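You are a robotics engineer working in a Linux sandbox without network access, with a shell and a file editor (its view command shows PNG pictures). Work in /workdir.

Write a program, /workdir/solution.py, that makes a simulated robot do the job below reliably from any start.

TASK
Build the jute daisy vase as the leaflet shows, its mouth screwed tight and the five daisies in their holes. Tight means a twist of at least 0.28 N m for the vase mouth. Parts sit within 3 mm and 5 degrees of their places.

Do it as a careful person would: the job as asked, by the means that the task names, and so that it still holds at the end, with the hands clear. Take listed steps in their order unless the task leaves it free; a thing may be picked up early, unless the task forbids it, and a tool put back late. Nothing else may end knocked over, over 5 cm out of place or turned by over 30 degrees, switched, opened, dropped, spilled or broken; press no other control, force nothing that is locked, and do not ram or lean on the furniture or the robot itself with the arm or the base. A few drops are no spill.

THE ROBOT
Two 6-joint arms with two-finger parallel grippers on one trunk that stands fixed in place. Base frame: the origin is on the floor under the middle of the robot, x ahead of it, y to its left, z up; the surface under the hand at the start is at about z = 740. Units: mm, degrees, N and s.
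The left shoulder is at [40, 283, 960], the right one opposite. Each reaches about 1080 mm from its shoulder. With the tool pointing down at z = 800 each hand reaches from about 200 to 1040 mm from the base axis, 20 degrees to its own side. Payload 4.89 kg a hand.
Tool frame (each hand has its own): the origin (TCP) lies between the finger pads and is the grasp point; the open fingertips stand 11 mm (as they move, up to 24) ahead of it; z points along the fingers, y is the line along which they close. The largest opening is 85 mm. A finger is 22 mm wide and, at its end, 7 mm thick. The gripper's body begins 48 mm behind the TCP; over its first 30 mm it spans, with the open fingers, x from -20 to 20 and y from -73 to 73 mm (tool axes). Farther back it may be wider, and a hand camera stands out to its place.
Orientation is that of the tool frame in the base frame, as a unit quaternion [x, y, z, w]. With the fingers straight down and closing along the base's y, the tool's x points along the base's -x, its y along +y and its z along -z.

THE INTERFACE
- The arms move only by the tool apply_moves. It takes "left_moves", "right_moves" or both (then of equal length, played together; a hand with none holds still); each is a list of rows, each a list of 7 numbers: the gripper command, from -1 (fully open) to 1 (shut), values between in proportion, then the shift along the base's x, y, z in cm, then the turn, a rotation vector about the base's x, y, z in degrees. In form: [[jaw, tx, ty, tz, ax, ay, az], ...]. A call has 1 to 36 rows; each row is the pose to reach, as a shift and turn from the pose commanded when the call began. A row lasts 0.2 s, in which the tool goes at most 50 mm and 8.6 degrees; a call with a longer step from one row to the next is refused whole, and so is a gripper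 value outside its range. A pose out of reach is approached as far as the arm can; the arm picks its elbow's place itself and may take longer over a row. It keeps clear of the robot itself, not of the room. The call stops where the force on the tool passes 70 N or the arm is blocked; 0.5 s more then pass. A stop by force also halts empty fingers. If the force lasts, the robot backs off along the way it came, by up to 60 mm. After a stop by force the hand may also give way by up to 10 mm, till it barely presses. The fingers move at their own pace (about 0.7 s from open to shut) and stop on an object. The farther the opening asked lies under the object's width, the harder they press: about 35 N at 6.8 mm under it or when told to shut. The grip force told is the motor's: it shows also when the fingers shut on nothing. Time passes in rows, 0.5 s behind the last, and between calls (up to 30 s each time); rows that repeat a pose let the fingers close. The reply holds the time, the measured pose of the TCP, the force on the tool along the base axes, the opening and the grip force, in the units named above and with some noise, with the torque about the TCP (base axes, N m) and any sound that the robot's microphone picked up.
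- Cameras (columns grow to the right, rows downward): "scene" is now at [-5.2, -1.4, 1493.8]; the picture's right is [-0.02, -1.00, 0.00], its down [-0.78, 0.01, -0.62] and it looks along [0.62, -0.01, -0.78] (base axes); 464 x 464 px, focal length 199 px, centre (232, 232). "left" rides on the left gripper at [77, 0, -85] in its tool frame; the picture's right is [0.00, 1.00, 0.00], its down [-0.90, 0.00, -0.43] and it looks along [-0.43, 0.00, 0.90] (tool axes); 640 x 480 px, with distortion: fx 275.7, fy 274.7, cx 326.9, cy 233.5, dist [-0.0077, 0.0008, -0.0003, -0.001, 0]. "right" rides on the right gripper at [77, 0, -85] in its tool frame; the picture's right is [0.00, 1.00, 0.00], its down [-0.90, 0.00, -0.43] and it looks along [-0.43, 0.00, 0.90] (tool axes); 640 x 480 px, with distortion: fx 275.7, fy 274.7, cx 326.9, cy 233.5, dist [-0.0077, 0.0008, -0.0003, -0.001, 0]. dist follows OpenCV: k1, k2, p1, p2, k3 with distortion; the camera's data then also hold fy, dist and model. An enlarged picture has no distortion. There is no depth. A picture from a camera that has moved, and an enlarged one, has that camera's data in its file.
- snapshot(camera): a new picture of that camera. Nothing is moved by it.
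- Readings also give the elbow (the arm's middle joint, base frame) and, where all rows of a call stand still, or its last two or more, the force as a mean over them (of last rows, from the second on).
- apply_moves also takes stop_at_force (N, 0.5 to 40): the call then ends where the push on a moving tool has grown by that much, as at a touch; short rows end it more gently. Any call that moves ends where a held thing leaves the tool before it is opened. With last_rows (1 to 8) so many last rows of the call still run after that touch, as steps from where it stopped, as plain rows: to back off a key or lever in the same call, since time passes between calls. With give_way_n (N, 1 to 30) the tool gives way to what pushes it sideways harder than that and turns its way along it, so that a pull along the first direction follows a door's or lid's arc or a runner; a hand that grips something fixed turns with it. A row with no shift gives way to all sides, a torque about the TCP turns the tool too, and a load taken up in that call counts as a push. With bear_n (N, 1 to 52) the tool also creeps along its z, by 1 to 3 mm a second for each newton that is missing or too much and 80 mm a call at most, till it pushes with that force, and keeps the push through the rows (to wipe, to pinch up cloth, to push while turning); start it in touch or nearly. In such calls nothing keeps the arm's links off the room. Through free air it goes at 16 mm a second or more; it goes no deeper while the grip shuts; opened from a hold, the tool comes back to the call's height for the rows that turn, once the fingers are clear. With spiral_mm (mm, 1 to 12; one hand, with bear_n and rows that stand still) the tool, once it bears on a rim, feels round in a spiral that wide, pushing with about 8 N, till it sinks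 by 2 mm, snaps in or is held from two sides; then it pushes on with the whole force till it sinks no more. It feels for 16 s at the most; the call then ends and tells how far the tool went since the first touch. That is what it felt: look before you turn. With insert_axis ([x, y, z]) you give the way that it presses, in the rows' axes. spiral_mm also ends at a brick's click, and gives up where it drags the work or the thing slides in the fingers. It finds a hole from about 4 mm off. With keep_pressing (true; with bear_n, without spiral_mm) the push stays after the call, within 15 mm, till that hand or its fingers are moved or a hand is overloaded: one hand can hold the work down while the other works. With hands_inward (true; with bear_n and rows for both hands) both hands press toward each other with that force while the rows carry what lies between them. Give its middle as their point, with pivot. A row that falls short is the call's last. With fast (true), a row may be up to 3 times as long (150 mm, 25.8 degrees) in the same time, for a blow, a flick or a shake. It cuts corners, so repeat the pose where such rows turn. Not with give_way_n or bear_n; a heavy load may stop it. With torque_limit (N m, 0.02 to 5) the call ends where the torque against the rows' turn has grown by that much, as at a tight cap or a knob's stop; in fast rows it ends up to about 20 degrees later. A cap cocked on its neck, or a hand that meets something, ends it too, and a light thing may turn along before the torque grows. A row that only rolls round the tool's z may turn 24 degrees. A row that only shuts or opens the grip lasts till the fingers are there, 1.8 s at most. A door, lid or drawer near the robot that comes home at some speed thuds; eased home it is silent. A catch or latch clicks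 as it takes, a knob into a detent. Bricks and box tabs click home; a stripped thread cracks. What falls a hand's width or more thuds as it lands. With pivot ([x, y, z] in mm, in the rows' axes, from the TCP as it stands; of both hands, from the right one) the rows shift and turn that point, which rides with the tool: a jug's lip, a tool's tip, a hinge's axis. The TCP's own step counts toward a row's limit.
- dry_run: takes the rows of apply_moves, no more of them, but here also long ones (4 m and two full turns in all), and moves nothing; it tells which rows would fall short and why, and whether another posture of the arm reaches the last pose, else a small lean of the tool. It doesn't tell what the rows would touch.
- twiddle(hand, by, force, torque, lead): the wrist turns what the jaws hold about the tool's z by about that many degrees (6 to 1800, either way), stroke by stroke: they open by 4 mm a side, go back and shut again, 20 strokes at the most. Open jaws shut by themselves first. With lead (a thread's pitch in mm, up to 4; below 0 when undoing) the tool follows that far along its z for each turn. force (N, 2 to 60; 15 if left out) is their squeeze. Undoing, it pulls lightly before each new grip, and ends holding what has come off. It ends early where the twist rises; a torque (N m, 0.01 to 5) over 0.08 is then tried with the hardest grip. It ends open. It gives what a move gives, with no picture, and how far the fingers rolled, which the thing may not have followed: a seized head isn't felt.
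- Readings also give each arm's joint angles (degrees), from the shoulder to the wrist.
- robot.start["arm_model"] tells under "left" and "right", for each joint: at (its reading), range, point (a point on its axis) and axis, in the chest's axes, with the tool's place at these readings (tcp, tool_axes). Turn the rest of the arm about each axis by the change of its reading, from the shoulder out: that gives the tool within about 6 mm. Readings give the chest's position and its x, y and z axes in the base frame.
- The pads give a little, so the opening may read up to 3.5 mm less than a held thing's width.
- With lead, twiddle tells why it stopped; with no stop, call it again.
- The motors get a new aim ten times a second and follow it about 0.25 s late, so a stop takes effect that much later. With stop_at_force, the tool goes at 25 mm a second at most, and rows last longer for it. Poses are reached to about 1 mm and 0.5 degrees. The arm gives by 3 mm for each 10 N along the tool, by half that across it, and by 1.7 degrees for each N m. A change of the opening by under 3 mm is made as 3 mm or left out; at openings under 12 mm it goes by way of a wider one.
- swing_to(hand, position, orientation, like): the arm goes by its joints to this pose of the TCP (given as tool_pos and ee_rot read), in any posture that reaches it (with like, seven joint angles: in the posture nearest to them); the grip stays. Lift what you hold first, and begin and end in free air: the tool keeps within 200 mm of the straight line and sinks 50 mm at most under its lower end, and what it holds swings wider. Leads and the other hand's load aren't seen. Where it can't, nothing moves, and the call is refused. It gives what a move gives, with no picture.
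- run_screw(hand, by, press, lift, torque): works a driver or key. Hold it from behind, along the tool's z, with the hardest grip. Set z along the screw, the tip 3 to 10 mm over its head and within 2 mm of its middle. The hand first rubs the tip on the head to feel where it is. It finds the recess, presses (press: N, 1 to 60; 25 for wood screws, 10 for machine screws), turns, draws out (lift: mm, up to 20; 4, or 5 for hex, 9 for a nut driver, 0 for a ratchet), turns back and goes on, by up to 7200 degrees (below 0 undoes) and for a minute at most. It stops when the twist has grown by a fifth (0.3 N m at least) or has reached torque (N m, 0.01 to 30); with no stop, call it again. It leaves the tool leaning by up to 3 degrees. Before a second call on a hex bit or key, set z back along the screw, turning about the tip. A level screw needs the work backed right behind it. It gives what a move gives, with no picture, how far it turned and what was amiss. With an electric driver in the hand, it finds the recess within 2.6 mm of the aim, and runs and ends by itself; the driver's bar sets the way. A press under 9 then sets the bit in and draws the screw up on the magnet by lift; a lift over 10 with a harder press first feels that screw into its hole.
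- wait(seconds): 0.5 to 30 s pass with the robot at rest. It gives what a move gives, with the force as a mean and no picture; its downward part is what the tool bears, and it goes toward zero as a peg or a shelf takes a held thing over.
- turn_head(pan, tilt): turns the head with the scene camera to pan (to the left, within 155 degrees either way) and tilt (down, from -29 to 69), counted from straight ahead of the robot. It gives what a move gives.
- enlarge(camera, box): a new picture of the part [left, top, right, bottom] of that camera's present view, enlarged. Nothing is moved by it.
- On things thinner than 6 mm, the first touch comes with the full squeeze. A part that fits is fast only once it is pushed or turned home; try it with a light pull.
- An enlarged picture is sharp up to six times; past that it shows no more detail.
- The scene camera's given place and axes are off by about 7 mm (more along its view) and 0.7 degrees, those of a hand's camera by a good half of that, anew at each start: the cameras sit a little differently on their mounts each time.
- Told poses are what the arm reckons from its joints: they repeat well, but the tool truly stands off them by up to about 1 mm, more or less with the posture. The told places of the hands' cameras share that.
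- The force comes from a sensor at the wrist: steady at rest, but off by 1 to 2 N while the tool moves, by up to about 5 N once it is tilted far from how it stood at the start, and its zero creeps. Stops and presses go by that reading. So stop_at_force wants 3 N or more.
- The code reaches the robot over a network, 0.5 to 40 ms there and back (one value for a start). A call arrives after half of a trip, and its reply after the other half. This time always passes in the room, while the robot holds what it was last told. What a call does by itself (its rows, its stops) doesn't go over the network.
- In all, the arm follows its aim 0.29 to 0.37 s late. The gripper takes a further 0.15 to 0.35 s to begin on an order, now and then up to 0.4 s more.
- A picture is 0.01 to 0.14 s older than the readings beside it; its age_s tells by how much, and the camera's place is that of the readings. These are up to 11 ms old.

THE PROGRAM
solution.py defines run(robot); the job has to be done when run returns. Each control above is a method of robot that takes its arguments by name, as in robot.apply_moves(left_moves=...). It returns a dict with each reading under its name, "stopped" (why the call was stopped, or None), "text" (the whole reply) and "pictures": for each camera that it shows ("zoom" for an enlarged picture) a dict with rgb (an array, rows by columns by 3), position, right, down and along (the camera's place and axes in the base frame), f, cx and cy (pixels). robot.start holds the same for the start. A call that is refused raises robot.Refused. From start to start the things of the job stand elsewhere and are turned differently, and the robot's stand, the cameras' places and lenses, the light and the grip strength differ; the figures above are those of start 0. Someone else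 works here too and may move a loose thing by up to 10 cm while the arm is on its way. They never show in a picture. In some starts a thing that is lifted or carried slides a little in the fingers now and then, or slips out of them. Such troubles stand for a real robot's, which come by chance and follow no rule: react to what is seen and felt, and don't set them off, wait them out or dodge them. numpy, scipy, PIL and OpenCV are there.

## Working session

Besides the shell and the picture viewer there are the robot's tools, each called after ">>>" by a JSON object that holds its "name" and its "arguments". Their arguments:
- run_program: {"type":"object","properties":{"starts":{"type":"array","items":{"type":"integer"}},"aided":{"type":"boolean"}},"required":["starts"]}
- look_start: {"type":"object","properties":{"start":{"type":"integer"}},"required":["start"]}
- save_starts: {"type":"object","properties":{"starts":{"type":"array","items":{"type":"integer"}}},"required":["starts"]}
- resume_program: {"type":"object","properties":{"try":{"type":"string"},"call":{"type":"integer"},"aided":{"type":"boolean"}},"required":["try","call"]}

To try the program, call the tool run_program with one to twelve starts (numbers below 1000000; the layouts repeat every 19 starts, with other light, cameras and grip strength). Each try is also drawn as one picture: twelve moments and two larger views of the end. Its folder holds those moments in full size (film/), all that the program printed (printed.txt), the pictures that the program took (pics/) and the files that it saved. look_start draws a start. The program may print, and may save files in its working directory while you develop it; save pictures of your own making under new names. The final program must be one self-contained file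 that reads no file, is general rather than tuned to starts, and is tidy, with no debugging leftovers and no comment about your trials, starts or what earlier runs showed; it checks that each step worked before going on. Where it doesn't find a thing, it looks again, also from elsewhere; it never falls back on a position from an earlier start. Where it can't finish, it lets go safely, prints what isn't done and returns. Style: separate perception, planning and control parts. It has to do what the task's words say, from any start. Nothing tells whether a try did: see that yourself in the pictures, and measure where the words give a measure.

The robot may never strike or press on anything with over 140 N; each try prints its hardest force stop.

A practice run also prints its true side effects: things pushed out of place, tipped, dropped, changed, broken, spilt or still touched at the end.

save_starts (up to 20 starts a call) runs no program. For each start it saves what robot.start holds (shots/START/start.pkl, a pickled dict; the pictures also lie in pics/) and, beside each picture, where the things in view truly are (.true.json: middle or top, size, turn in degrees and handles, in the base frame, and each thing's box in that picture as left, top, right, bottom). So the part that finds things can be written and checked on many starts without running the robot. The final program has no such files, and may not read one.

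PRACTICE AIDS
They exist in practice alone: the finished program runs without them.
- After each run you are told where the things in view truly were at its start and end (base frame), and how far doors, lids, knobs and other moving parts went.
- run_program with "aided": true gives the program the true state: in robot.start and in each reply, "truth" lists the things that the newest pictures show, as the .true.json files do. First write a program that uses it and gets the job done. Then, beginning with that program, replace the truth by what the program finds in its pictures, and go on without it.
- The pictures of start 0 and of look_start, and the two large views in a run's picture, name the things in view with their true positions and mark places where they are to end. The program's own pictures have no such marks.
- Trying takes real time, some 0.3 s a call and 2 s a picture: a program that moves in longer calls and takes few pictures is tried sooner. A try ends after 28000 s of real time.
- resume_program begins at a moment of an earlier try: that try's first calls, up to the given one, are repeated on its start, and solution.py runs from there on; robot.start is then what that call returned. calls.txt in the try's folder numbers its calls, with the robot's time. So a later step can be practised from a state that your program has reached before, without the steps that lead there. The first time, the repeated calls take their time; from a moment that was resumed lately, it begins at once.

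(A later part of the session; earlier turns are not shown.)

```bash
cd /workdir && cat src/60_control.py src/70_job.py
```

```text
# ======================================================================================
# Control: the arms and the cameras
# ======================================================================================

STROKE_END = 162.0      # the wrist's roll, either way, while it screws
PROBE_SPOTS = ((0, 0), (2.2, 0), (-2.2, 0), (1.1, 1.9), (-1.1, -1.9), (-1.1, 1.9), (1.1, -1.9), (4.4, 0), (-4.4, 0))


class Trouble(Exception):
    """Something did not go as planned; the table has to be looked at again."""


class Unfinished(Exception):
    """The job can't be taken any further."""


def zoom_box(camera, focal, centre, size, points):
    """The part of a camera's picture that holds the points, at no more than sixfold enlargement."""
    local = camera.local(points)
    pixels = local[:, :2] / np.maximum(local[:, 2:], 20) * focal + centre
    low, high = np.clip([pixels.min(0) - 8, pixels.max(0) + 8], 0, size)
    half = size * np.clip(np.max((high - low) / size), 1 / 5.9, 1) / 2
    middle = np.clip((low + high) / 2, half, size - half)
    return [int(round(v)) for v in (*(middle - half), *(middle + half))]


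class Head:
    def __init__(self, robot):
        self.robot, self.camera = robot, Camera("scene")
        robot.turn_head(pan=0.0, tilt=45.0)
        picture = robot.snapshot(camera="scene")["pictures"]["scene"]
        self.whole = View(picture, self.camera)

    def look(self, points):
        whole = self.whole
        box = zoom_box(whole.told @ self.camera.correction, whole.f, whole.centre, np.array(whole.valid.shape[::-1]), points)
        return View(self.robot.enlarge(camera="scene", box=box)["pictures"]["zoom"], self.camera)


class Arm:
    def __init__(self, robot, side):
        self.robot, self.side = robot, side
        self.name = "left" if side == LEFT else "right"
        self.camera = Camera(self.name)
        self.asked_gap = MAX_GAP
        self.held = None        # the part in the fingers, in the tool frame
        self.read(robot.start)
        self.aim = self.pose.pos    # where the tool is reckoned to have been told to go

    def read(self, reply):
        def value(key):
            return np.array(reply[f"{self.name}_{key}"], float)

        self.pose = Pose(value("tool_pos"), Rotation.from_quat(value("ee_rot")).as_matrix())
        self.force, self.torque = value("ft_force"), value("ft_torque")
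        self.gap, self.squeeze = float(value("finger_gap")), float(value("grasp_force"))
        return reply

    @property
    def roll(self):
        return Posture(self.side, [self.pose]).roll[0]

    def send(self, poses, **options):
        """One call of rows. The reading scatters about the aim, so only a part of their difference is made up for."""
        jaw = float(np.clip(1 - 2 * self.asked_gap / MAX_GAP, -1, 1))
        rows = [[jaw, *((pose.pos - self.aim) / 10).tolist(), *rotation_vector(pose.rot @ self.pose.rot.T).tolist()]
                for pose in poses]
        stopped = self.read(self.robot.apply_moves(**{f"{self.name}_moves": rows}, **options))["stopped"]
        miss = self.pose.pos - poses[-1].pos
        self.aim = self.pose.pos - (0 if stopped or norm(miss) > 2 else 0.65 * miss)
        return stopped

    def still(self, count):
        return [Pose(self.aim, self.pose.rot)] * count

    def play(self, poses, **options):
        """Runs through the poses. Returns why it was stopped, or None."""
        alarms = 0
        while poses:
            stopped = self.send(poses[:36], **options)
            alarm = bool(stopped) and "left the tool" in stopped and alarms < 4
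            if alarm and self.held is not None:
                self.send(self.still(3))
            if self.held is not None and not self.grips():
                self.held = None
                raise Trouble("it slipped out of the fingers")
            if stopped and not alarm:
                return stopped
            alarms += alarm
            poses = rest_of(self.side, poses, self.pose) if alarm else poses[36:]
        return None

    def move(self, goal, shift=ROW_SHIFT):
        rows = glide(self.side, self.pose, goal, shift)
        return self.play(rows + rows[-1:])

    def feel(self, goal, force):
        """Goes slowly to the goal, and stops at a touch. Tells whether there was one."""
        return self.play(glide(self.side, self.pose, goal, 5.0), stop_at_force=force) is not None

    def creep(self, goal, force):
        """Like feel, but straight down onto the goal, and in short steps."""
        rise = max(self.pose.pos[2] - goal.pos[2], 0.1)
        heights = np.linspace(rise, 0, int(np.ceil(rise / 3)) + 1)[1:]
        return any(self.feel(goal.shifted(height * Z), force) for height in heights)

    def probe(self, goal):
        """Creeps down onto the goal, and after a touch tries round about it. Returns the pose that it reached."""
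        level = frame(Z, np.cross(goal.rot[:, 1], Z))
        for spot in PROBE_SPOTS:
            aim = goal.shifted(level[:, :2] @ spot)
            if any(spot):
                above = self.pose.pos[2] + 3.5
                self.play([Pose(at_height(pose.pos, above), goal.rot) for pose in (self.pose, self.pose, aim, aim)])
            if not self.creep(aim, 4.0):
                return aim
        return None

    def feel_round(self, force, width):
        """Presses the held part down lightly and moves it in a spiral till it finds its way in."""
        self.play(self.still(4), bear_n=force, spiral_mm=width, insert_axis=[0, 0, -1])

    def set_gap(self, gap):
        self.asked_gap = min(gap, MAX_GAP)
        for _ in range(5):
            before = self.gap
            stopped = self.send(self.still(2))
            if not stopped and (abs(self.gap - self.asked_gap) < 1 or abs(self.gap - before) < 0.5):
                return

    def grips(self):
        return self.squeeze > 0.7 and self.gap > 0.8

    def grip(self, width, under):
        """Shuts the fingers to so much under a width. Tells whether a thing of about that width is between them."""
        self.set_gap(max(width - under, 0))
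        return self.grips() and width - under < self.gap < width + 4

    def release(self, spare):
        """Opens the fingers to so much more than the held part's width."""
        width = 2 * self.held.kind.radius if self.held is not None and self.gap > 13 else self.gap
        self.held = None
        self.set_gap(max(width + spare, 13))

    def look(self, points=None):
        """A picture of the hand's camera, enlarged on the points or else on what the fingers leave free."""
        box = [70, 0, 582, 384]
        if points is not None:
            box = zoom_box(self.pose @ MOUNT @ self.camera.correction, HAND_FOCAL, HAND_CENTRE, HAND_SIZE, points)
        view = View(self.robot.enlarge(camera=self.name, box=box)["pictures"]["zoom"], self.camera)
        view.hide_hand(self.pose, self.gap)
        return view

    def screwed(self, degrees):
        return self.pose @ Pose(THREAD_PITCH * degrees / 360 * Z, turn(Z, degrees))

    def screw(self, degrees, pace, torque):
        """Turns clockwise along the thread, by pace a row. Tells whether the torque ended it."""
        angles = np.linspace(0, degrees, int(degrees / pace) + 2)[1:]
        return self.send([self.screwed(angle) for angle in (*angles, degrees)], torque_limit=torque) is not None

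    def wind_up(self, torque):
        """Screws on slowly till the wrist bears a torque at rest, or can't roll on. Returns the most that it bore."""
        most = 0.0
        for _ in range(25):
            if most >= torque or self.roll > STROKE_END - 35:
                break
            if self.screw(34, 1.0, torque):
                for _ in range(4):
                    self.send([self.screwed(0.75)] * 3)
                    most = max(most, abs(self.torque @ self.pose.axis))
                    if most >= torque:
                        break
        return most


# ======================================================================================
# The job
# ======================================================================================

TIGHT = 0.28            # N m, as the task asks
TIGHTEN_TO = 0.7        # the mouth rubs on the rings before it is home, so the twist is taken well past that
SWEEP_SHIFTS = ((0, 0), (-200, 0), (60, 40), (-30, 260), (-220, 260))
PASSES = 16             # at building a part in or at setting things right, for each part


class Job:
    def __init__(self, robot):
        self.troubles = (Trouble, robot.Refused)
        self.arms = {side: Arm(robot, side) for side in (LEFT, RIGHT)}
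        self.head = Head(robot)
        self.world = None
        self.side = LEFT    # of the arm that was last at work
        self.ready = False  # whether the fixtures are found and the cameras calibrated
        self.stale = False  # whether the loose parts may have moved since they were listed
        self.tried = None   # the grasp that was last planned
        self.astray = False  # whether a part was taken up and has not been accounted for since

    # ---- getting about ----

    def travel(self, arm, goal):
        gap = arm.gap if arm.held else max(arm.gap, arm.asked_gap)
        rows = find_way(self.world, arm.side, arm.pose, goal, gap, arm.held)
        if rows is None:
            raise Trouble("there is no free way")
        if arm.play(rows):
            raise Trouble("the arm was stopped on its way")

    def park(self, arm):
        if norm(arm.pose.pos - home(arm.side).pos) < 20:
            return
        if self.world is None:
            arm.move(home(arm.side))
        else:
            self.travel(arm, home(arm.side))

    def use(self, side):
        self.park(self.arms[-side])
        self.side = side
        return self.arms[side]

    def back_off(self, arm):
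        """Draws an empty hand back along its fingers, then any hand up till it and its load are clear."""
        if arm.held is None:
            back = arm.pose @ Pose(-APPROACH * Z)
            now, then = clearances(self.world, Posture(arm.side, [arm.pose, back]), arm.gap).min(1)
            if then > min(now, 0):
                arm.move(back, 20.0)
        options = [arm.pose.shifted(lift * Z) for lift in range(0, 181, 10)]
        gap = arm.gap if arm.held else MAX_GAP
        free = clearances(self.world, Posture(arm.side, options), gap, load=arm.held).min(1) > 12
        if not free[0]:
            arm.move(options[np.argmax(free) if free.any() else 5], 20.0)

    # ---- looking round ----

    def sweep(self, shift=(0, 0)):
        """Pictures of the table from both hands; the pattern may be shifted ahead and outward."""
        views = []
        for side in (self.side, -self.side):
            arm = self.use(side)
            arm.asked_gap = MAX_GAP
            for pose in survey_poses(side, self.world.board([shift[0], side * shift[1], 0])):
                pose = nearest_free(self.world, side, pose, MAX_GAP)
                if pose is not None:
                    self.travel(arm, pose)
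                    views.append(arm.look())
        return views

    def take_stock(self):
        """Finds the board, the post, the leaflet and the parts, and calibrates the cameras on the way."""
        for arm in self.arms.values():
            self.park(arm)
        table = Box((450, -520, TABLE_Z), (950, 520, TABLE_Z)).surface()
        for points in (table, table * [1.2, 2, 1]):
            overview = self.head.look(points)
            rough = find_board([overview], (700, 0), (320, 400), range(-30, 31, 5))
            if rough is not None:
                break
        else:
            raise Unfinished("the board is not in sight")
        self.world = World(rough, Part(POST, rough.shifted(POST_HEIGHT * Z)))
        views = self.sweep()
        calibrate(views, rough(plane_grid([30, 0, 6], (230, 480), 0.8)))
        for arm in self.arms.values():
            refine_by_fingers(arm.camera, [view for view in views if view.camera is arm.camera])
        for view in views:
            view.pose = view.told @ view.camera.correction
        yaw = signed_angle(X, rough.rot[:, 0], Z)
        board = fit_board(views, find_board(views, rough.pos, (50, 50), yaw + np.arange(-6, 7, 2)) or rough)
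        align_scene_camera(overview, board, rough)
        for camera in (self.head.camera, *(arm.camera for arm in self.arms.values())):
            measure_blue(camera, [view for view in (overview, *views) if view.camera is camera], board)
        post = fit_part(views, POST, board.shifted(POST_HEIGHT * Z), [2, 2, 0, 0, 0, 0], (4, 3, 2, 1))
        self.world, self.ready, self.stale = World(board, post), True, False
        self.list_parts(views)

    def list_parts(self, views, shift=(0, 0), lost=None):
        """Adds what a sweep shows to what is known of the loose parts."""
        world = self.world
        world.leaflet = world.leaflet or find_leaflet(views, world.board)
        wanted = [step.kind for step in world.steps_left()]
        centre, reach = world.board([shift[0] - 25, 0, 0]), (245, 500 + shift[1])
        found = find_parts(views, replace(world, loose=[]), wanted, centre, reach, lost)
        world.loose = choose(found + world.loose, wanted)

    def search(self, kind, glimpsed=()):
        """Looks over the table again, and farther out as long as no part of this kind shows clearly."""
        for part in self.world.loose:
            part.score = FAINT
        self.world.loose += glimpsed
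        for shift in SWEEP_SHIFTS:
            self.list_parts(self.sweep(shift), shift, kind)
            if any(part.kind is kind and part.score > SURE for part in self.world.loose):
                return

    def look_from_two_sides(self, arm, part, tool):
        """Two pictures of a part, from near a tool pose."""
        kind = part.kind
        arm.asked_gap = MAX_GAP
        poses = look_poses(self.world, arm.side, tool, part.pose((kind.top + kind.bottom) / 2 * Z), MAX_GAP)
        if poses is None:
            raise Trouble("there is no room to look at it")
        views = []
        for pose in sorted(poses, key=lambda p: norm(p.pos - arm.pose.pos)):
            self.travel(arm, pose)
            views.append(arm.look(np.vstack(part.hulls(30))))
        return views

    def look_at_vase(self, arm, part):
        """Pictures of a part on or over the vase, from the hand and from the head.

        Once the block is in, both are set right by it.
        """
        blocks = [other for other in self.world.built if other.kind is BLOCK]
        points = np.vstack([hull for other in (part, *blocks) for hull in other.hulls(10 if blocks else 20)])
        views = [arm.look(points), self.head.look(points)]
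        views[1].hide_hand(arm.pose, arm.gap)
        for block, (view, bare) in product(blocks, zip(views, without(views, part.hulls(1.5) + self.world.flowers()))):
            view.pose = view.pose.shifted(-block_offset(bare, block))
        return views

    # ---- picking up and putting down ----

    def choose_move(self, step):
        """The part to take next and how: one of the step's kind, or else one that lies in its way."""
        world, sides = self.world, [self.side, -self.side]
        if not any(part.kind is step.kind for part in world.loose):
            self.search(step.kind)
        wanted = [part for part in world.loose if part.kind is step.kind]
        if not wanted:
            raise Unfinished(f"no {step.kind.name} is to be found")
        plans = [(part, plan) for part in wanted for plan in [plan_move(world, step, part, sides)] if plan]
        if plans:
            return min(plans, key=lambda pair: pair[1].grasp.cost + 10 * (not pair[1].builds))
        points = np.vstack(wanted[0].hulls())
        for part in sorted(world.loose, key=lambda other: other.distance(points).min())[1:3]:
            if part.distance(points).min() < 60 and (plan := plan_move(world, None, part, sides)):
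                return part, plan
        world.failed.clear()
        raise Trouble("there is no room to grasp it")

    def pick(self, arm, part, grasp):
        arm.set_gap(grasp.opening)
        self.travel(arm, grasp.tool @ Pose(-APPROACH * Z))
        if not is_there(arm.look(np.vstack(part.hulls(20))), part):
            self.world.loose.remove(part)
            raise Trouble("it has been moved")
        touched = arm.feel(grasp.tool, 7.0)
        if touched and norm(arm.pose.pos - grasp.tool.pos) > 2.5:
            raise Trouble("the fingers met something on their way")
        if not arm.grip(grasp.width, part.kind.pinch):
            arm.set_gap(grasp.opening)
            raise Trouble("the fingers did not close on it")
        arm.held = Part(part.kind, arm.pose.inverse() @ part.pose)
        self.world.loose.remove(part)
        self.astray = True
        arm.move(arm.pose.shifted(30 * Z), 10.0)
        self.back_off(arm)

    def set_down(self, arm, tool=None):
        """Lowers the held part to a tool pose, or else onto what lies under it, and lets it go."""
        arm.feel(tool or Pose(at_height(arm.pose.pos, TABLE_Z), arm.pose.rot), 4.0)
        part = Part(arm.held.kind, arm.pose @ arm.held.pose, SURE)
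        arm.release(10)
        self.world.loose.append(part)
        self.astray = False
        self.back_off(arm)

    def put_down(self, arm):
        """Lays the held part on a free spot, if there is a way to one."""
        world, held = self.world, arm.held
        for goal in (goal for handy in (True, False) for goal in rest_poses(world, arm.side, held, arm.gap, handy)):
            tool = goal @ held.pose.inverse()
            if find_way(world, arm.side, arm.pose, tool.shifted(25 * Z), arm.gap, held):
                self.travel(arm, tool.shifted(25 * Z))
                self.set_down(arm, tool)
                return
        self.set_down(arm)
        raise Trouble("there was no way to a free spot")

    # ---- building in ----

    def see_held_daisy(self, arm, slide, swing):
        views = self.look_at_vase(arm, Part(arm.held.kind, arm.pose @ arm.held.pose))
        return fit_held_daisy(without(views, self.world.flowers()), arm.held, arm.pose, arm.gap, slide, swing)

    def measure(self, arm, base):
        """Sees how the held part sits in the fingers, against the thing that it goes on.

        Returns how far the part's lower end was from where it was thought to be.
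        """
        held = arm.held
        expected = Part(held.kind, arm.pose @ held.pose)
        if held.kind.shape == "daisy":
            seen = self.see_held_daisy(arm, 12, 42)
        else:
            view = arm.look(np.vstack([*expected.hulls(8), base.hulls(6)[0]]))
            found = fit_base(without([view], expected.hulls(1.5))[0], base)
            base.pose = found.pose if found.score > 0.3 else base.pose
            seen = fit_held([view], held, arm.pose, arm.gap)
        if seen.score < SURE:
            raise Trouble("it can't be made out in the fingers")
        held.pose = arm.pose.inverse() @ seen.pose
        return norm(seen.pose(held.kind.bottom * Z) - expected.pose(held.kind.bottom * Z))

    def line_up(self, arm, step):
        """Brings the held part just over its way in. Returns its seat."""
        world, held, base = self.world, arm.held, self.world.base_of(step)
        for _ in range(3):
            seat = seat_spin(world, arm.side, held, free_seat(world, step), arm.roll, -0.5)
            if seat is None:
                raise Trouble("it sits askew in the fingers")
            place, tool = base.pose.inverse() @ seat, seat @ held.pose.inverse()
            self.travel(arm, tool.shifted(hover_shift(world, held.kind, seat, tool)))
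            if self.measure(arm, base) < 5:
                break
        entry = base.pose @ place.shifted((base.kind.top + 5 - place.pos[2] - held.kind.bottom) * Z)
        tool = entry @ held.pose.inverse()
        arm.move(Pose(at_height(tool.pos, arm.pose.pos[2]), tool.rot), 15.0)
        if held.kind is not TALL:   # its way down leads between the other heads, which would hide its stem
            arm.feel(tool, 5.0)
        if held.kind in (SHORT, MIDDLING):
            seen = self.see_held_daisy(arm, 3, 3)
            if seen.score > SURE:
                held.pose = arm.pose.inverse() @ seen.pose
                arm.move(entry @ held.pose.inverse())
        return base.pose @ place

    def slide_down(self, arm, seat):
        """Takes a ring down the post as far as the hand can follow. Tells whether it went on.

        The grip flattens the ring, and the post's cone makes it round again.
        """
        ring, tool = arm.held.kind, seat @ arm.held.pose.inverse()
        entered = tool.shifted((self.world.post.pose.pos[2] - 9 - seat.pos[2] - ring.bottom) * Z)
        if arm.creep(entered, 15.0):
            arm.feel_round(12, 3)
            if arm.pose.pos[2] > entered.pos[2] + 1:
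                return False
        low = tool.pos[2] + lowest_stand(self.world, arm.side, tool, 2 * ring.radius + 8)
        for _ in range(3):
            arm.feel(Pose(at_height(arm.aim, low), tool.rot), 20.0)
            if arm.pose.pos[2] < low + 4:
                break
            arm.feel_round(12, 2)
        arm.release(8)
        return True

    def set_on(self, arm, seat):
        """Sets the mouth or the block into its seat. Tells whether it got there."""
        tool = seat @ arm.held.pose.inverse()
        arm.creep(arm.pose.shifted(-4 * Z), 6.0)
        for _ in range(2):
            arm.feel(tool.shifted(-2.5 * Z), 6.0)
            if arm.pose.pos[2] < tool.pos[2] + 1.5:
                arm.release(10)
                return True
            arm.feel_round(8, 3)
            tool = Pose(at_height(arm.pose.pos, tool.pos[2]), tool.rot)
        return False

    def plant(self, arm, seat):
        """Lowers a daisy's stem into its hole. Tells whether it met the hole's bottom."""
        kind, tool = arm.held.kind, seat @ arm.held.pose.inverse()
        if kind is TALL and not arm.probe(tool.shifted(widest_pass(self.world, seat) + (HOLE_DEPTH + 8) * Z)):
            return False
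        entered = arm.probe(tool.shifted((HOLE_DEPTH - 5) * Z))
        if not entered or not arm.feel(entered.shifted(-HOLE_DEPTH * Z), 4.0) or arm.pose.pos[2] > tool.pos[2] + 6:
            return False
        arm.release(12 if kind is TALL else 7)
        if kind is TALL:    # it leans too far if it settles in a corner of its hole, so the pads centre it once more
            for spare in (1, 12):
                arm.set_gap(2 * kind.radius + spare)
        return True

    def insert(self, arm, step):
        seat_it = {"ring": self.slide_down, "daisy": self.plant}.get(step.kind.shape, self.set_on)
        for _ in range(3):
            if seat_it(arm, self.line_up(arm, step)):
                return
            arm.move(arm.pose.shifted(8 * Z), 4.0)
            self.back_off(arm)
        raise Trouble("it does not go in")

    def tighten(self, arm, rise):
        """Screws the mouth down stroke by stroke from so far up its thread, till it bears the twist."""
        cup, post = MOUTH.bodies[0], self.world.post.pose
        width = 2 * cup.radius
        grip = post(((cup.low + cup.high) / 2 - TIP_DEPTHS["mouth"][0] + tip_ahead(width)) * Z)
        left, borne = rise / THREAD_PITCH * 360, 0.0
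        arm.asked_gap = width + 10
        while borne < TIGHTEN_TO and left > -500:
            level = Pose(grip + max(left, 0) / 360 * THREAD_PITCH * Z, turn_onto(arm.pose.axis, -Z) @ arm.pose.rot)
            arm.move(level @ Pose(rot=turn(Z, -arm.roll - STROKE_END)), 20.0)
            if not arm.grip(width, MOUTH.pinch):
                arm.release(20)
                raise Trouble("the fingers did not close on it")
            stroke = min(left - 50, 2 * STROKE_END)
            if stroke < 5 or arm.screw(stroke, 20.0, TIGHT) or stroke < 2 * STROKE_END:
                borne = max(borne, arm.wind_up(TIGHTEN_TO))
            left -= max(arm.roll + STROKE_END, 60)
            arm.release(10)
        if borne < TIGHT + 0.05:
            raise Trouble("it does not get tight")
        print(f"The mouth is tight: it bore {borne:.2f} N m.")

    def see_seated(self, views, kind, seat):
        if kind.shape == "daisy":
            return fit_planted(views, kind, seat, self.world.built)
        if kind.shape == "ring":
            post = Cylinder(kind.top + 9, self.world.post.pose.pos[2] - seat.pos[2], 14.5)
            views = without(views, [seat(post.surface())])
        return fit_built(views, kind, seat)

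    def count_in(self, seen, seat):
        pos = at_height(seen.pose.pos, seat.pos[2])
        axis = seen.pose.axis if seen.kind.shape == "daisy" else Z
        self.world.built.append(Part(seen.kind, Pose(pos, frame(axis, seen.pose.rot[:, 0]))))
        self.astray, self.world.failed = False, []

    def finish(self, arm, step, rise=THREAD_LENGTH):
        """Screws the part down if it is the mouth, draws the hand clear, and checks that the part sits right."""
        seat = final_seat(self.world, step)
        with self.world.reserved(step.kind, seat) as part:
            if step.kind is MOUTH:
                self.tighten(arm, rise)
            self.back_off(arm)
            seen = self.see_seated(self.look_at_vase(arm, part), step.kind, seat)
        if not sits_in(seen, seat):
            raise Trouble("it does not sit in its place")
        self.count_in(seen, seat)

    # ---- the order of the work ----

    def advance(self, step):
        """Takes one part and builds it in, or moves it to a better spot."""
        world = self.world
        part, plan = self.choose_move(step)
        arm, self.tried = self.use(plan.grasp.side), plan.grasp
        seen = refit(without(self.look_from_two_sides(arm, part, plan.grasp.tool), world.flowers()), part)
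        if seen.score < SURE:
            world.loose.remove(part)
            raise Trouble("it is not where it was")
        part.pose = seen.pose
        if seen.kind is not part.kind:
            for other in world.loose:
                other.kind = part.kind if other.kind is seen.kind else other.kind
            part.kind = seen.kind
            return
        plan = plan_move(world, step if part.kind is step.kind else None, part, [arm.side], plan.grasp.tool)
        if plan is None:
            world.failed.append(self.tried)
            return
        self.tried = plan.grasp
        self.pick(arm, part, plan.grasp)
        if plan.builds:
            self.insert(arm, step)
            self.finish(arm, step)
        else:
            self.put_down(arm)

    def inspect(self, step):
        """Looks for a part that has got away: in its seat first, then on the vase and on the table."""
        world, kind, arm = self.world, step.kind, self.arms[self.side]
        seat = final_seat(world, step)
        with world.reserved(kind, seat) as part:
            self.back_off(arm)
            views = self.look_from_two_sides(arm, part, Pose(seat.pos, DOWN))[:1] + self.look_at_vase(arm, part)
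            seen = self.see_seated(views, kind, seat)
            on_thread = kind is MOUTH and sits_in(seen, seat, THREAD_LENGTH)
            if on_thread:
                self.travel(arm, Pose(seat.pos + 70 * Z, DOWN))
        if on_thread:
            self.finish(arm, step, seen.pose.pos[2] - seat.pos[2])
        elif sits_in(seen, seat):
            self.count_in(seen, seat)
        else:
            self.astray = False
            self.search(kind, [caught for caught in [fit_caught(views, world, kind)] if caught.score > SURE])

    def let_go(self, arm):
        self.back_off(arm)
        if arm.held is not None:
            self.put_down(arm)

    def recover(self, step):
        """After trouble: frees the hand and finds out where the parts are."""
        arm = self.arms[self.side]
        if self.tried is not None:
            self.world.failed.append(self.tried)
            self.tried = None
        if arm.held is not None or not self.astray:
            self.let_go(arm)
        if self.astray:
            self.inspect(step)
        else:
            self.search(step.kind)
        self.stale = False

    def build(self):
        passes = Counter()
        while not self.ready or self.world.steps_left():
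            step = self.world.steps_left()[0] if self.ready else STEPS[0]
            passes[step.kind] += 1
            if passes[step.kind] > PASSES * STEPS.count(step):
                raise Unfinished(f"the {step.kind.name} could not be built in")
            try:
                if not self.ready:
                    self.take_stock()
                elif self.stale:
                    self.recover(step)
                else:
                    self.advance(step)
            except self.troubles as trouble:
                print(f"{step.kind.name}: {trouble}; looking again.")
                self.stale = True

    def leave(self):
        """Ends with both hands empty and clear of the work."""
        arm = self.arms[self.side]
        with suppress(*self.troubles):
            if self.world and (self.stale or arm.held is not None):
                self.let_go(arm)
        with suppress(*self.troubles):
            if arm.held is not None:
                self.set_down(arm)
        for arm in self.arms.values():
            with suppress(*self.troubles):
                self.park(arm)


def run(robot):
    job = Job(robot)
    try:
        job.build()
        print("The vase is built.")
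    except Unfinished as reason:
        left = ", ".join(step.kind.name for step in (job.world.steps_left() if job.world else STEPS))
        print(f"Stopped, as {reason}. Not built in: {left}.")
    job.leave()
```

```bash
cd /workdir && cat lg.sh; ./lg.sh runs/042_start167 395 420 200; echo; ./lg.sh runs/042_start161 222 245 200; echo; ./lg.sh runs/042_start152 330 372 200
```

```text
#!/bin/sh
# lg.sh run from to : compact log
awk -v a=$2 -v b=$3 '/^\[/{n=substr($1,2)+0} n>=a&&n<=b' runs/$1/log.txt | sed -e 's/ *([0-9.]*s)$//' -e 's/  */ /g' -e 's/stopped in row \([0-9]*\) (\(left\|right\) hand): the /r\1 /' -e 's/; the commanded.*//' -e 's/force on the tool changed by as much as was asked/force/' -e 's/true tilt/tt/' -e 's/\[ /[/g' -e 's/ \]/]/g' | cut -c1-${4:-210}

awk: fatal: cannot open file `runs/runs/042_start167/log.txt' for reading: No such file or directory
awk: fatal: cannot open file `runs/runs/042_start161/log.txt' for reading: No such file or directory
awk: fatal: cannot open file `runs/runs/042_start152/log.txt' for reading: No such file or directory
```

```bash
cd /workdir && cat src/32_edges.py src/38_close.py
```

```text
# ======================================================================================
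# Perception: fitting outlines to the edges in pictures
# ======================================================================================

# How the colour changes outward across an edge.
EITHER = np.zeros(3)
BRIGHTER = np.ones(3) / 3
LESS_GREEN = np.array([0.5, -1, 0.5])


def edge(points, along, outward, change):
    """Rows of a point, the edge's direction there, the direction across it, and its change of colour."""
    points = np.asarray(points, float)
    return np.hstack([points, *(np.broadcast_to(v, points.shape) for v in (along, outward, change))])


def line_edge(start, end, outward, change, count=10):
    return edge(np.linspace(start, end, count), unit(np.subtract(end, start)), outward, change)


def circle_edge(cylinder, z, change=EITHER):
    count = int(np.clip(2.4 * cylinder.radius, 12, 56))
    t = np.linspace(0, 2 * np.pi, count, endpoint=False)[:, None]
    outward = np.cos(t) * X + np.sin(t) * Y
    points = (cylinder.radius - cylinder.bevel) * outward + [cylinder.x, cylinder.y, z]
    return edge(points, np.cos(t) * Y - np.sin(t) * X, outward, change)


def side_edges(cylinder, eye, change):
    """The two straight lines of a cylinder's silhouette."""
    length, away = cylinder.high - cylinder.low, np.hypot(eye[0], eye[1])
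    if away <= cylinder.radius or length < 4:
        return np.zeros((0, 12))
    facing, spread = np.degrees([np.arctan2(eye[1], eye[0]), np.arccos(cylinder.radius / away)])
    return np.vstack([line_edge(cylinder.radius * out + (cylinder.low + 3) * Z,
                                cylinder.radius * out + (cylinder.high - 3) * Z, out, change, int(length / 3))
                      for out in (heading(facing - spread), heading(facing + spread))])


def outline_of(kind, eye):
    """The edges of a part that show from a given place; both are in the part's frame."""
    rows = []
    for body in kind.bodies:
        if kind.shape == "daisy" and body is not kind.bodies[0]:
            across = unit(np.cross(Z, eye) + 1e-9)
            rows += [side_edges(body, eye, LESS_GREEN), edge([body.low * Z] * 4, across, -Z, LESS_GREEN)]
        else:
            rows += [circle_edge(body, body.low), circle_edge(body, body.high), side_edges(body, eye, EITHER)]
    for bore in kind.bores:
        if kind.shape == "block":
            rows.append(circle_edge(bore, bore.high, BRIGHTER))
        else:
            rows += [circle_edge(bore, bore.high), circle_edge(bore, bore.low)][:1 + (kind.shape == "ring")]
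    rows = np.vstack(rows)
    sight = rows[:, None, :3] + unit(eye - rows[:, :3])[:, None] * np.geomspace(1.5, 110, 22)[:, None]
    inside = np.any([replace(body, radius=body.radius - body.bevel).distance(sight) < -0.1 for body in kind.bodies], 0)
    for bore in kind.bores:
        inside &= bore.distance(sight) > 0.1
    return rows[~inside.any(1)]


def find_edges(view, edges, reach):
    """For each outline point: the pixel of the best edge within reach, the edge's direction and its strength."""
    points, change = edges[:, :3], edges[:, None, 9:]
    pixels = view.project(points)
    tangents = unit(view.project(points + 0.1 * edges[:, 3:6]) - pixels + 1e-12)
    normals = tangents[:, ::-1] * [1, -1]
    normals *= np.where(np.sum(normals * (view.project(points + 0.1 * edges[:, 6:9]) - pixels), 1) < 0, -1, 1)[:, None]
    span = float(np.clip(reach / np.median(view.pixel_size(points)), 2, 60))
    steps = np.arange(-np.ceil(span) - 4, np.ceil(span) + 4.1, 0.5)
    lines = pixels[:, None] + normals[:, None] * steps[:, None]
    profile = view.read(view.rgb, lines + np.array([-1.3, 0, 1.3])[:, None, None, None] * tangents[:, None]).mean(0)
    slope = 2 * ndimage.gaussian_filter1d(profile, 2.2, axis=1, order=1)
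    response = np.where(change.any(2), np.sum(slope * change, 2), np.sqrt(np.mean(slope ** 2, 2)))
    level = ndimage.uniform_filter1d(profile.mean(2), 13, axis=1) + 25
    peak = (response[:, 1:-1] >= response[:, :-2]) & (response[:, 1:-1] > response[:, 2:])
    merit = np.sqrt(np.maximum(response / level, 0))[:, 1:-1] * peak * np.exp(-(steps[1:-1] / span) ** 2)
    merit[:, np.abs(steps[1:-1]) > span] = 0
    rows, best = np.arange(len(points)), merit.argmax(1) + 1
    before, at, after = (response[rows, best + k] for k in (-1, 0, 1))
    offset = steps[best] + np.clip(0.25 * (after - before) / np.maximum(2 * at - before - after, 1e-6), -0.5, 0.5)
    visible = np.min([view.read(view.valid, pixels + k * normals) for k in (-3, 3)], 0) > 0.99
    strength = np.where(merit.max(1) > 0, at / level[rows, best], 0)
    return pixels + normals * offset[:, None], tangents, np.where(visible, strength, np.nan)


def fit_pose(views, outline, start, spread, reaches, axes=None):
    """Moves a thing till outline(eye) lies on edges in all views.

    spread tells how far it may be off in three shifts and three turns about the given axes, else its own.
    Returns the pose and the share of the visible outline that has found an edge close by.
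    """
    axes = start.rot if axes is None else axes
    pose, drift, support = start, np.zeros(6), 0.0
    scale_of = np.array(spread) * [1, 1, 1, *np.radians([1, 1, 1])]
    for reach in reaches:
        rows = []
        for view in views:
            edges = outline(pose.local(view.pose.pos))
            edges = np.hstack([pose(edges[:, :3]), edges[:, 3:6] @ pose.rot.T, edges[:, 6:9] @ pose.rot.T, edges[:, 9:]])
            found, tangents, strength = find_edges(view, edges, reach)
            across = unit(np.cross(view.ray(found), view.ray(found + tangents)))
            points = edges[:, :3]
            rows.append(np.column_stack([across @ axes, np.cross(points - pose.pos, across) @ axes,
                                         np.sum(across * (points - view.pose.pos), 1), view.pixel_size(points), strength]))
        rows = np.vstack(rows)
        total, rows = len(rows), rows[np.isfinite(rows[:, 8])]
        slopes, miss, size = rows[:, :6] * scale_of, rows[:, 6], rows[:, 7]
        trust, scale = np.clip(rows[:, 8] / 0.016 - 0.5, 0, 1), np.maximum(0.25 * reach, 0.7 * size)
        step = np.zeros(6)
        for _ in range(5):
            weight = trust / (1 + ((miss + slopes @ step) / scale) ** 2) ** 1.5 / scale ** 2
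            step = -np.linalg.solve(slopes.T @ (slopes * weight[:, None]) + np.eye(6), slopes.T @ (miss * weight) + drift)
        drift, move = drift + step, step * scale_of
        pose = Pose(pose.pos + axes @ move[:3], cv2.Rodrigues(axes @ move[3:])[0] @ pose.rot)
        close = np.abs(miss + slopes @ step) < np.maximum(0.45, 0.9 * size)
        support = np.sum(trust * close) / max(len(rows), 0.3 * total)
    return pose, support


def fit_part(views, kind, start, spread, reaches, axes=None, above=-np.inf, squash=np.eye(3)):
    """Fits a part's outline above the given height of its own frame; a matrix may squash it."""
    def outline(eye):
        rows = outline_of(kind, np.linalg.solve(squash, eye))
        return np.hstack([rows[:, :3] @ squash, rows[:, 3:6] @ squash, rows[:, 6:]])[rows[:, 2] > above]

    return Part(kind, *fit_pose(views, outline, start, spread, reaches, axes))


def refine_by_fingers(camera, views):
    """Improves a hand camera's place with the outline of the open finger pads in its own pictures."""
    half, ahead = MAX_GAP / 2 + 0.1, tip_ahead(MAX_GAP)
    pads = np.vstack([part for s in (1, -1) for part in (
        line_edge([-11, s * half, -18], [-11, s * half, ahead - 6], -X, BRIGHTER),
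        line_edge([-6, s * half, ahead], [5, s * half, ahead], Z, BRIGHTER),
        line_edge([9.7, s * (half + 0.7), ahead - 1.5], [9.7, s * (half + 5), ahead - 1.5], Z, BRIGHTER))])
    mount = MOUNT @ camera.correction
    bare = [view.seen_from(mount) for view in views]
    for view in bare:
        view.valid[:] = 1
    fits = [fit_pose(bare, lambda eye: pads, Pose(z * Z), [0.3, 0.3, 3, 0, 0, 0], (4, 2, 1, 0.6))
            for z in range(-16, 17, 4)]
    seen, support = max(fits, key=lambda fit: fit[1])
    if support > 0.5:
        camera.correction = MOUNT.inverse() @ mount.shifted(-seen.pos)


# ======================================================================================
# Perception: close looks at one part
# ======================================================================================

FINE = (3, 2, 1.2, 0.8, 0.5)


def refit(views, part):
    """A loose part, fitted anew near where it was seen. A ring may prove to be another one."""
    if part.kind.shape == "daisy":
        upright = part.pose.axis[2] > 0.95
        return fit_daisy(views, part.kind, part.pose, RACK_HOLE_DEPTH if upright else 0.0, 2.5)
    kinds = RINGS if part.kind in RINGS else [part.kind]
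    return max((fit_closely(views, kind, part.pose) for kind in kinds), key=lambda seen: seen.score)


def fit_closely(views, kind, start):
    rough = fit_round(views, kind, start)
    fine = fit_part(views, kind, rough.pose, [1, 1, 1, 2, 2, 2 * (kind is BLOCK)], FINE[2:])
    fine.score -= 0.1 * max(tint_miss(views, fine) - 3, 0)
    return fine


def is_there(view, part):
    """Whether a view shows a part where it was measured."""
    return fit_part([view], part.kind, part.pose, [0.7, 0.7, 0.7, 1, 1, 1], FINE[1:]).score > 0.2


def fit_base(view, base):
    """The post's top or the mouth, fitted sideways in one view."""
    above = {"post": -8, "mouth": 0}[base.kind.shape]
    return fit_part([view], base.kind, base.pose, [1.5, 1.5, 0, 0, 0, 0], (3, *FINE), above=above)


def block_offset(view, block):
    """How far, across its line of sight, a view shows the block from where it is thought to be."""
    axes = frame(block.pose.pos - view.pose.pos, Z)
    seen = fit_part([view], BLOCK, block.pose, [3, 3, 0, 0, 0, 0], (6, 4, *FINE), axes, above=2)
    return (seen.pose.pos - block.pose.pos) * (seen.score > 0.3)


def squash_matrix(kind, pose, tool, gap):
    """How the fingers flatten a part, in its own frame."""
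    across = tool.rot[:, 1] @ pose.rot
    return np.eye(3) - kind.soft * max(1 - (gap + 0.3) / (2 * kind.radius), 0) * np.outer(across, across)


def fit_held(views, held, tool, gap):
    """A round part in the fingers, which may have slid or swung between the pads."""
    kind, start = held.kind, tool @ held.pose
    axes, squash = frame(start.axis, np.cross(tool.rot[:, 1], start.axis)), squash_matrix(kind, start, tool, gap)
    best = Part(kind, start)
    for swing, (x, z) in product((0, 12, -12, 28, -28), ((0, 0), (0, 7), (6, 0), (-6, 0))):
        pose = start.turned(turn(axes[:, 1], swing), start.pos).shifted(tool.rot @ [x, 0, z])
        seen = fit_part(views, kind, pose, [3, 1, 3, 1.5, 5, 4 * (kind is BLOCK)], (4, *FINE), axes, squash=squash)
        best = seen if seen.score > best.score else best
        if best.score > 0.68:
            break
    return best


def stem_match(view, kind, heads, ups):
    """How green a view is along each of some stems, and not green beside them and past their tips."""
    stems = heads[:, None] + np.linspace(kind.bottom + 2, -10, 14)[:, None] * ups[:, None]
    aside = 4.2 * unit(np.cross(ups, heads - view.pose.pos))[:, None]
    past = heads[:, None] + (kind.bottom - np.array([1.5, 3.5]))[:, None] * ups[:, None]

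    def green(points, unseen):
        shown = view.sees(points)
        return ((shown * view.sample(likeness(view), points)).sum(1) + unseen) / (shown.sum(1) + 1)

    return (0.8 * green(stems, 0.5) + 0.2 * green(stems[:, :2], 0.5) - 0.2 * green(past, 0)
            - 0.25 * (green(stems + aside, 0) + green(stems - aside, 0)))


def fit_held_daisy(views, held, tool, gap, slide, swing):
    """A daisy that is held by its head, and may have slid and swung by so much between the pads."""
    kind, start = held.kind, tool @ held.pose
    slides = plane_grid(np.zeros(3), (slide, slide), 1.5).reshape(-1, 3)[:, [0, 2, 1]] @ tool.rot.T
    roughs = []
    for swings in np.arange(-swing, swing, 1.0).reshape(-1, 6):
        heads = np.tile(start.pos + slides, (len(swings), 1))
        ups = np.repeat([turn(tool.rot[:, 1], angle) @ start.axis for angle in swings], len(slides), 0)
        matches = np.mean([stem_match(view, kind, heads, ups) for view in views], 0) - 0.003 * norm(heads - start.pos)
        best = np.argmax(matches)
        roughs.append(Part(kind, Pose(heads[best], turn_onto(start.axis, ups[best]) @ start.rot), matches[best]))
    fits = []
    for rough in [Part(kind, start), *sorted(roughs, key=lambda part: -part.score)[:5]]:
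        seen = fit_part(views, kind, rough.pose, [2, 2, 2, 2.5, 2.5, 0], FINE,
                        squash=squash_matrix(kind, rough.pose, tool, gap))
        stem = np.mean([stem_match(view, kind, seen.pose.pos[None], seen.pose.axis[None]) for view in views])
        fits.append(Part(kind, seen.pose, (seen.score + stem) / 2))
    tip = start(kind.bottom * Z)
    return max(fits, key=lambda part: part.score - 0.06 * norm(part.pose(kind.bottom * Z) - tip) / slide)


def fit_planted(views, kind, seat, others):
    """A daisy that should stand in its hole, where it can only lean. Other parts may hide some of it."""
    shown, pivot = sunk_in(kind, HOLE_DEPTH), (kind.bottom + HOLE_DEPTH / 2) * Z

    def fit_from(start):
        def outline(eye):
            rows = outline_of(shown, eye + pivot) - np.pad(pivot, (0, 9))
            sight = start(rows[:, None, :3] + unit(eye - rows[:, :3])[:, None] * np.linspace(2, 70, 35)[:, None])
            return rows[np.all([other.distance(sight).min(1) > 1.5 for other in others], 0)]

        pose, score = fit_pose(views, outline, start, [0.2, 0.2, 0.7, 1.2, 1.2, 0], FINE[1:])
        return Part(kind, pose @ Pose(-pivot), score)

    leans = [turn(X, a) @ turn(Y, b) for a, b in product((-3, 0, 3), repeat=2)]
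    return max((fit_from(Pose(seat(pivot), lean)) for lean in leans), key=lambda part: part.score)


def fit_built(views, kind, seat):
    """A round part that should sit in its seat, but may have stuck higher up."""
    spread = [0.3, 0.3, 4, 0.5, 0.5, 0] if kind.shape == "ring" else [1, 1, 4, 1.5, 1.5, 4 * (kind is BLOCK)]
    above = {"ring": 0, "mouth": -4, "block": 2}[kind.shape]
    bare = replace(kind, bores=kind.bores[:1]) if kind is MOUTH else kind
    start = spun_onto_holes(views, seat)[0] if kind is BLOCK else seat
    fits = [fit_part(views, bare, start.shifted(rise * Z), spread, FINE, above=above) for rise in (0, 5, 9, 14)]
    best = max(fits, key=lambda part: part.score - 0.005 * abs(part.pose.pos[2] - seat.pos[2]))
    best = Part(kind, best.pose, best.score)
    best.score -= 0.1 * max(tint_miss(views, best) - 3, 0)
    return best


def sits_in(seen, seat, above=0.0):
    """Whether a part was seen in its seat, or at most so far above it. A daisy leans a little in its hole."""
    off, kind = seat.local(seen.pose.pos), seen.kind
    spin = signed_angle(seat.rot[:, 0], seen.pose.rot[:, 0], Z)
    limits = {"daisy": (0.42, 9, 4, 8), "ring": (FAINT - 0.05, 6, 12, 10)}
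    least, aside, high, lean = limits.get(kind.shape, (FAINT, 4, 3, 6))
    return (seen.score > least and -6 < off[2] < above + high and norm(off[:2]) < aside
            and angle_between(seen.pose.axis, Z) < lean and (kind is not BLOCK or abs(spin) < 3.5))


def fit_caught(views, world, kind):
    """A part that has got caught on the top of the vase, level or cocked."""
    if kind.shape == "daisy":
        top = world.base_of(STEPS[-1]).pose(BLOCK.top * Z)
        fits = daisy_candidates(without(views, world.flowers()), world, [kind], top, (90, 90))
        return max((fit for fit in fits if fit.pose.pos[2] > top[2] - 30), key=lambda seen: seen.score,
                   default=Part(kind, Pose(top)))
    top = at_height(world.post.pose.pos, world.vase_top())
    leans = [np.eye(3)] + [turn(heading(yaw), 14) for yaw in range(0, 360, 90)]
    starts = [Pose(top + (rise - kind.bottom) * Z, lean) for rise in (-12, -6, 0) for lean in leans]
    fits = [fit_closely(views, kind, start) for start in starts]
    return max((fit for fit in fits if fit.pose.axis[2] > 0), key=lambda seen: seen.score, default=Part(kind, Pose(top)))


def align_scene_camera(view, board, shown):
    """Finds how the head's camera sits off its told place, from where its picture has shown the board."""
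    anchor = view.told
    inward = anchor.inverse() @ board

    def outline(eye):
        rows = board_outline(board.local(anchor.pos))
        return np.hstack([inward(rows[:, :3]), rows[:, 3:6] @ inward.rot.T, rows[:, 6:9] @ inward.rot.T, rows[:, 9:]])

    start = anchor.turned(turn_onto(board.pos - anchor.pos, shown.pos - anchor.pos), anchor.pos)
    seen, _ = fit_pose([view], outline, start, [5, 5, 8, 0.8, 0.8, 0.8], (18, 10, 6, 4))
    view.camera.correction = seen.inverse() @ anchor
    view.pose = view.told @ view.camera.correction
```

```bash
cd /workdir && ./lg.sh 042_start167 398 420 200; echo; ./lg.sh 042_start161 222 245 200; echo; ./lg.sh 042_start152 338 366 200; for s in 167 127 142 152 178 164 158 111 161 156 102 153; do echo -n "$s: "; grep -E "fit_(built|planted)" runs/042_start$s/log.txt | sed -e 's/.*score \([0-9.-]*\).*/\1/' | tr '\n' ' '; echo; done
```

```text
[398 692] feel False left [-0.14 -0.24 0.28] F [-0.8 -1.4 2.3] gap 33.3 sq 8.1
[399 693] feel False left [-0.14 -0.24 0.34] F [-0.9 -1.7 1.7] gap 33.3 sq 8.0
[400 694] feel False left [-0.14 -0.54 0.1] F [-0.4 -2.5 1.4] gap 33.3 sq 7.9
[401 695] feel False left [0.56 0.76 -0.48] F [-0.3 -2.2 1.2] gap 33.3 sq 8.2
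[402 696] feel False left [0.36 0.06 -0.06] F [-0.8 -1.6 1.8] gap 33.3 sq 8.1
[403 697] feel False left [0.46 0.26 -0.14] F [-0.7 -1.4 1.9] gap 33.3 sq 8.1
[404 698] feel False left [0.36 -0.04 0.08] F [-0.3 -1.8 2.3] gap 33.3 sq 8.2
[405 699] feel False left [-0.54 0.36 -0.] F [-1.1 -1.3 2.3] gap 33.3 sq 8.1
[406 701] stop: r5 force
[406 701] feel True left [-0.44 0.26 4.1] F [-0.5 -1.6 3.5] gap 33.3 sq 8.1
[412 707] block_offset right [0.19 -0.6 -0.98]
[412 707] block_offset scene [-0. -0. -0.]
[412 707] fit_planted tall pink daisy at [724.54 59.7 977.64] tilt 2.9 score 0.40 err [0.08 2.38 -0.3] tt 1 yaw 170.0 off [-1.09 4.33 -0.86]
[412 707] PRINT tall pink daisy: it does not sit in its place; looking again.
[419 714] block_offset right [-3.87 2.67 -2.33]
[419 714] block_offset scene [-0. -0. -0.]
[419 714] fit_planted tall pink daisy at [721.15 54.94 977.91] tilt 2.9 score 0.52 err [-1.47 0.19 -0.03] tt 1 yaw 170.0 off [-4.48 -0.43 -0.59]
[419 714] PRINT The vase is built.

[223 404] grip True gap 50.4 of 50.3 squeeze 29.9
[226 410] fit_base left vase mouth shift [0.38 -0.09 0.] score 0.85
[226 410] fit_held stem block at [732.41 39.58 917.45] tilt 0.5 score 0.94 err [0.41 -0.42 -0.55] tt 1 yaw 90.0 slid [-0.86 -0.31 -0.04] turned [-0.01 0.27 0.08]
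[228 413] feel False left [0.16 -0.56 -0.25] F [-0.3 0.1 -0.5] gap 50.4 sq 30.0
[229 413] feel False left [-0.1 0. 0.2] F [-0.1 0.3 0.1] gap 50.4 sq 30.0
[230 414] feel False left [-0.2 0.1 -0.2] F [0.6 0.1 0.1] gap 50.4 sq 29.9
[231 416] stop: r4 force
[231 416] feel True left [-0.14 0.14 1.55] F [0.1 0.4 1.6] gap 50.4 sq 30.1
[235 418] fit_built stem block at [671.84 54.31 893.18] tilt 1.0 score 0.67 err [-2.16 -0.69 4.18] tt 0 yaw 90.0 off [-3.34 -0.39 4.18]
[235 418] PRINT stem block: it does not sit in its place; looking again.
[242 423] fit_built stem block at [673.52 54.68 889.18] tilt 1.1 score 0.70 err [-0.48 -0.32 0.18] tt 0 yaw 90.0 off [-1.66 -0.03 0.18]
[242 423] STEP short red daisy
[242 423] plan_move short red daisy side -1 builds False slant -90 lean 1 w 4.6 cost 1.7
[242 423] plan_move short red daisy side 1 builds True slant 70 lean 24 w 29.0 cost 4.4

[339 626] feel False left [0.3 0.46 0.15] F [-3.1 1.9 1.7] gap 3.5 sq 19.4
[341 628] STEP middling white daisy
[341 628] plan_move middling white daisy side 1 builds True slant 60 lean 20 w 29.0 cost 0.7
[345 638] refit middling white daisy at [499.47 84.09 764.66] tilt 78.1 score 0.00 err [8.49 -1.14 8.42] tt 80 yaw 156.0 moved 8.4
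[345 638] PRINT middling white daisy: it is not where it was; looking again.
[363 671] find_parts 
 tall pink daisy at [727.27 -143.83 848.5] tilt 1.8 score 0.74 err [-0.41 0.5 -1.48] tt 2 yaw -90.0
167: 0.79 0.78 0.79 0.90 0.59 0.77 0.96 0.65 0.63 0.57 0.69 0.40 0.52 
127: 0.84 0.78 0.75 -0.27 0.71 0.82 0.72 0.67 0.68 0.66 0.58 0.62 0.56 
142: 0.82 0.80 0.77 0.75 0.82 0.70 0.86 0.59 0.65 0.72 0.77 0.65 
152: 0.83 0.82 0.84 0.83 0.80 0.74 0.89 0.73 0.69 0.76 0.65 0.57 
178: 0.74 0.83 0.73 0.75 0.69 0.64 0.72 0.69 0.63 0.65 0.52 0.62 
164: 0.80 0.86 0.81 0.81 0.76 0.71 0.82 0.65 0.68 0.60 0.25 0.72 0.68 
158: 0.71 0.71 0.73 0.61 0.72 0.67 0.75 0.62 0.60 0.65 0.65 0.64 
111: 0.81 0.77 0.83 0.87 0.72 0.68 0.81 0.62 0.72 0.78 0.67 0.67 
161: 0.83 0.74 0.69 0.76 0.79 0.64 0.67 0.70 0.62 0.64 0.74 0.68 0.50 
156: 0.79 0.77 0.74 0.85 0.80 0.65 0.83 0.70 0.55 0.67 0.68 0.63 
102: 0.83 0.71 0.75 0.83 0.73 0.71 0.91 0.59 0.61 0.66 0.62 0.52 
153: 0.76 0.72 0.72 0.83 0.75 0.70 0.73 0.64 0.64 0.60 0.67 0.55 
```

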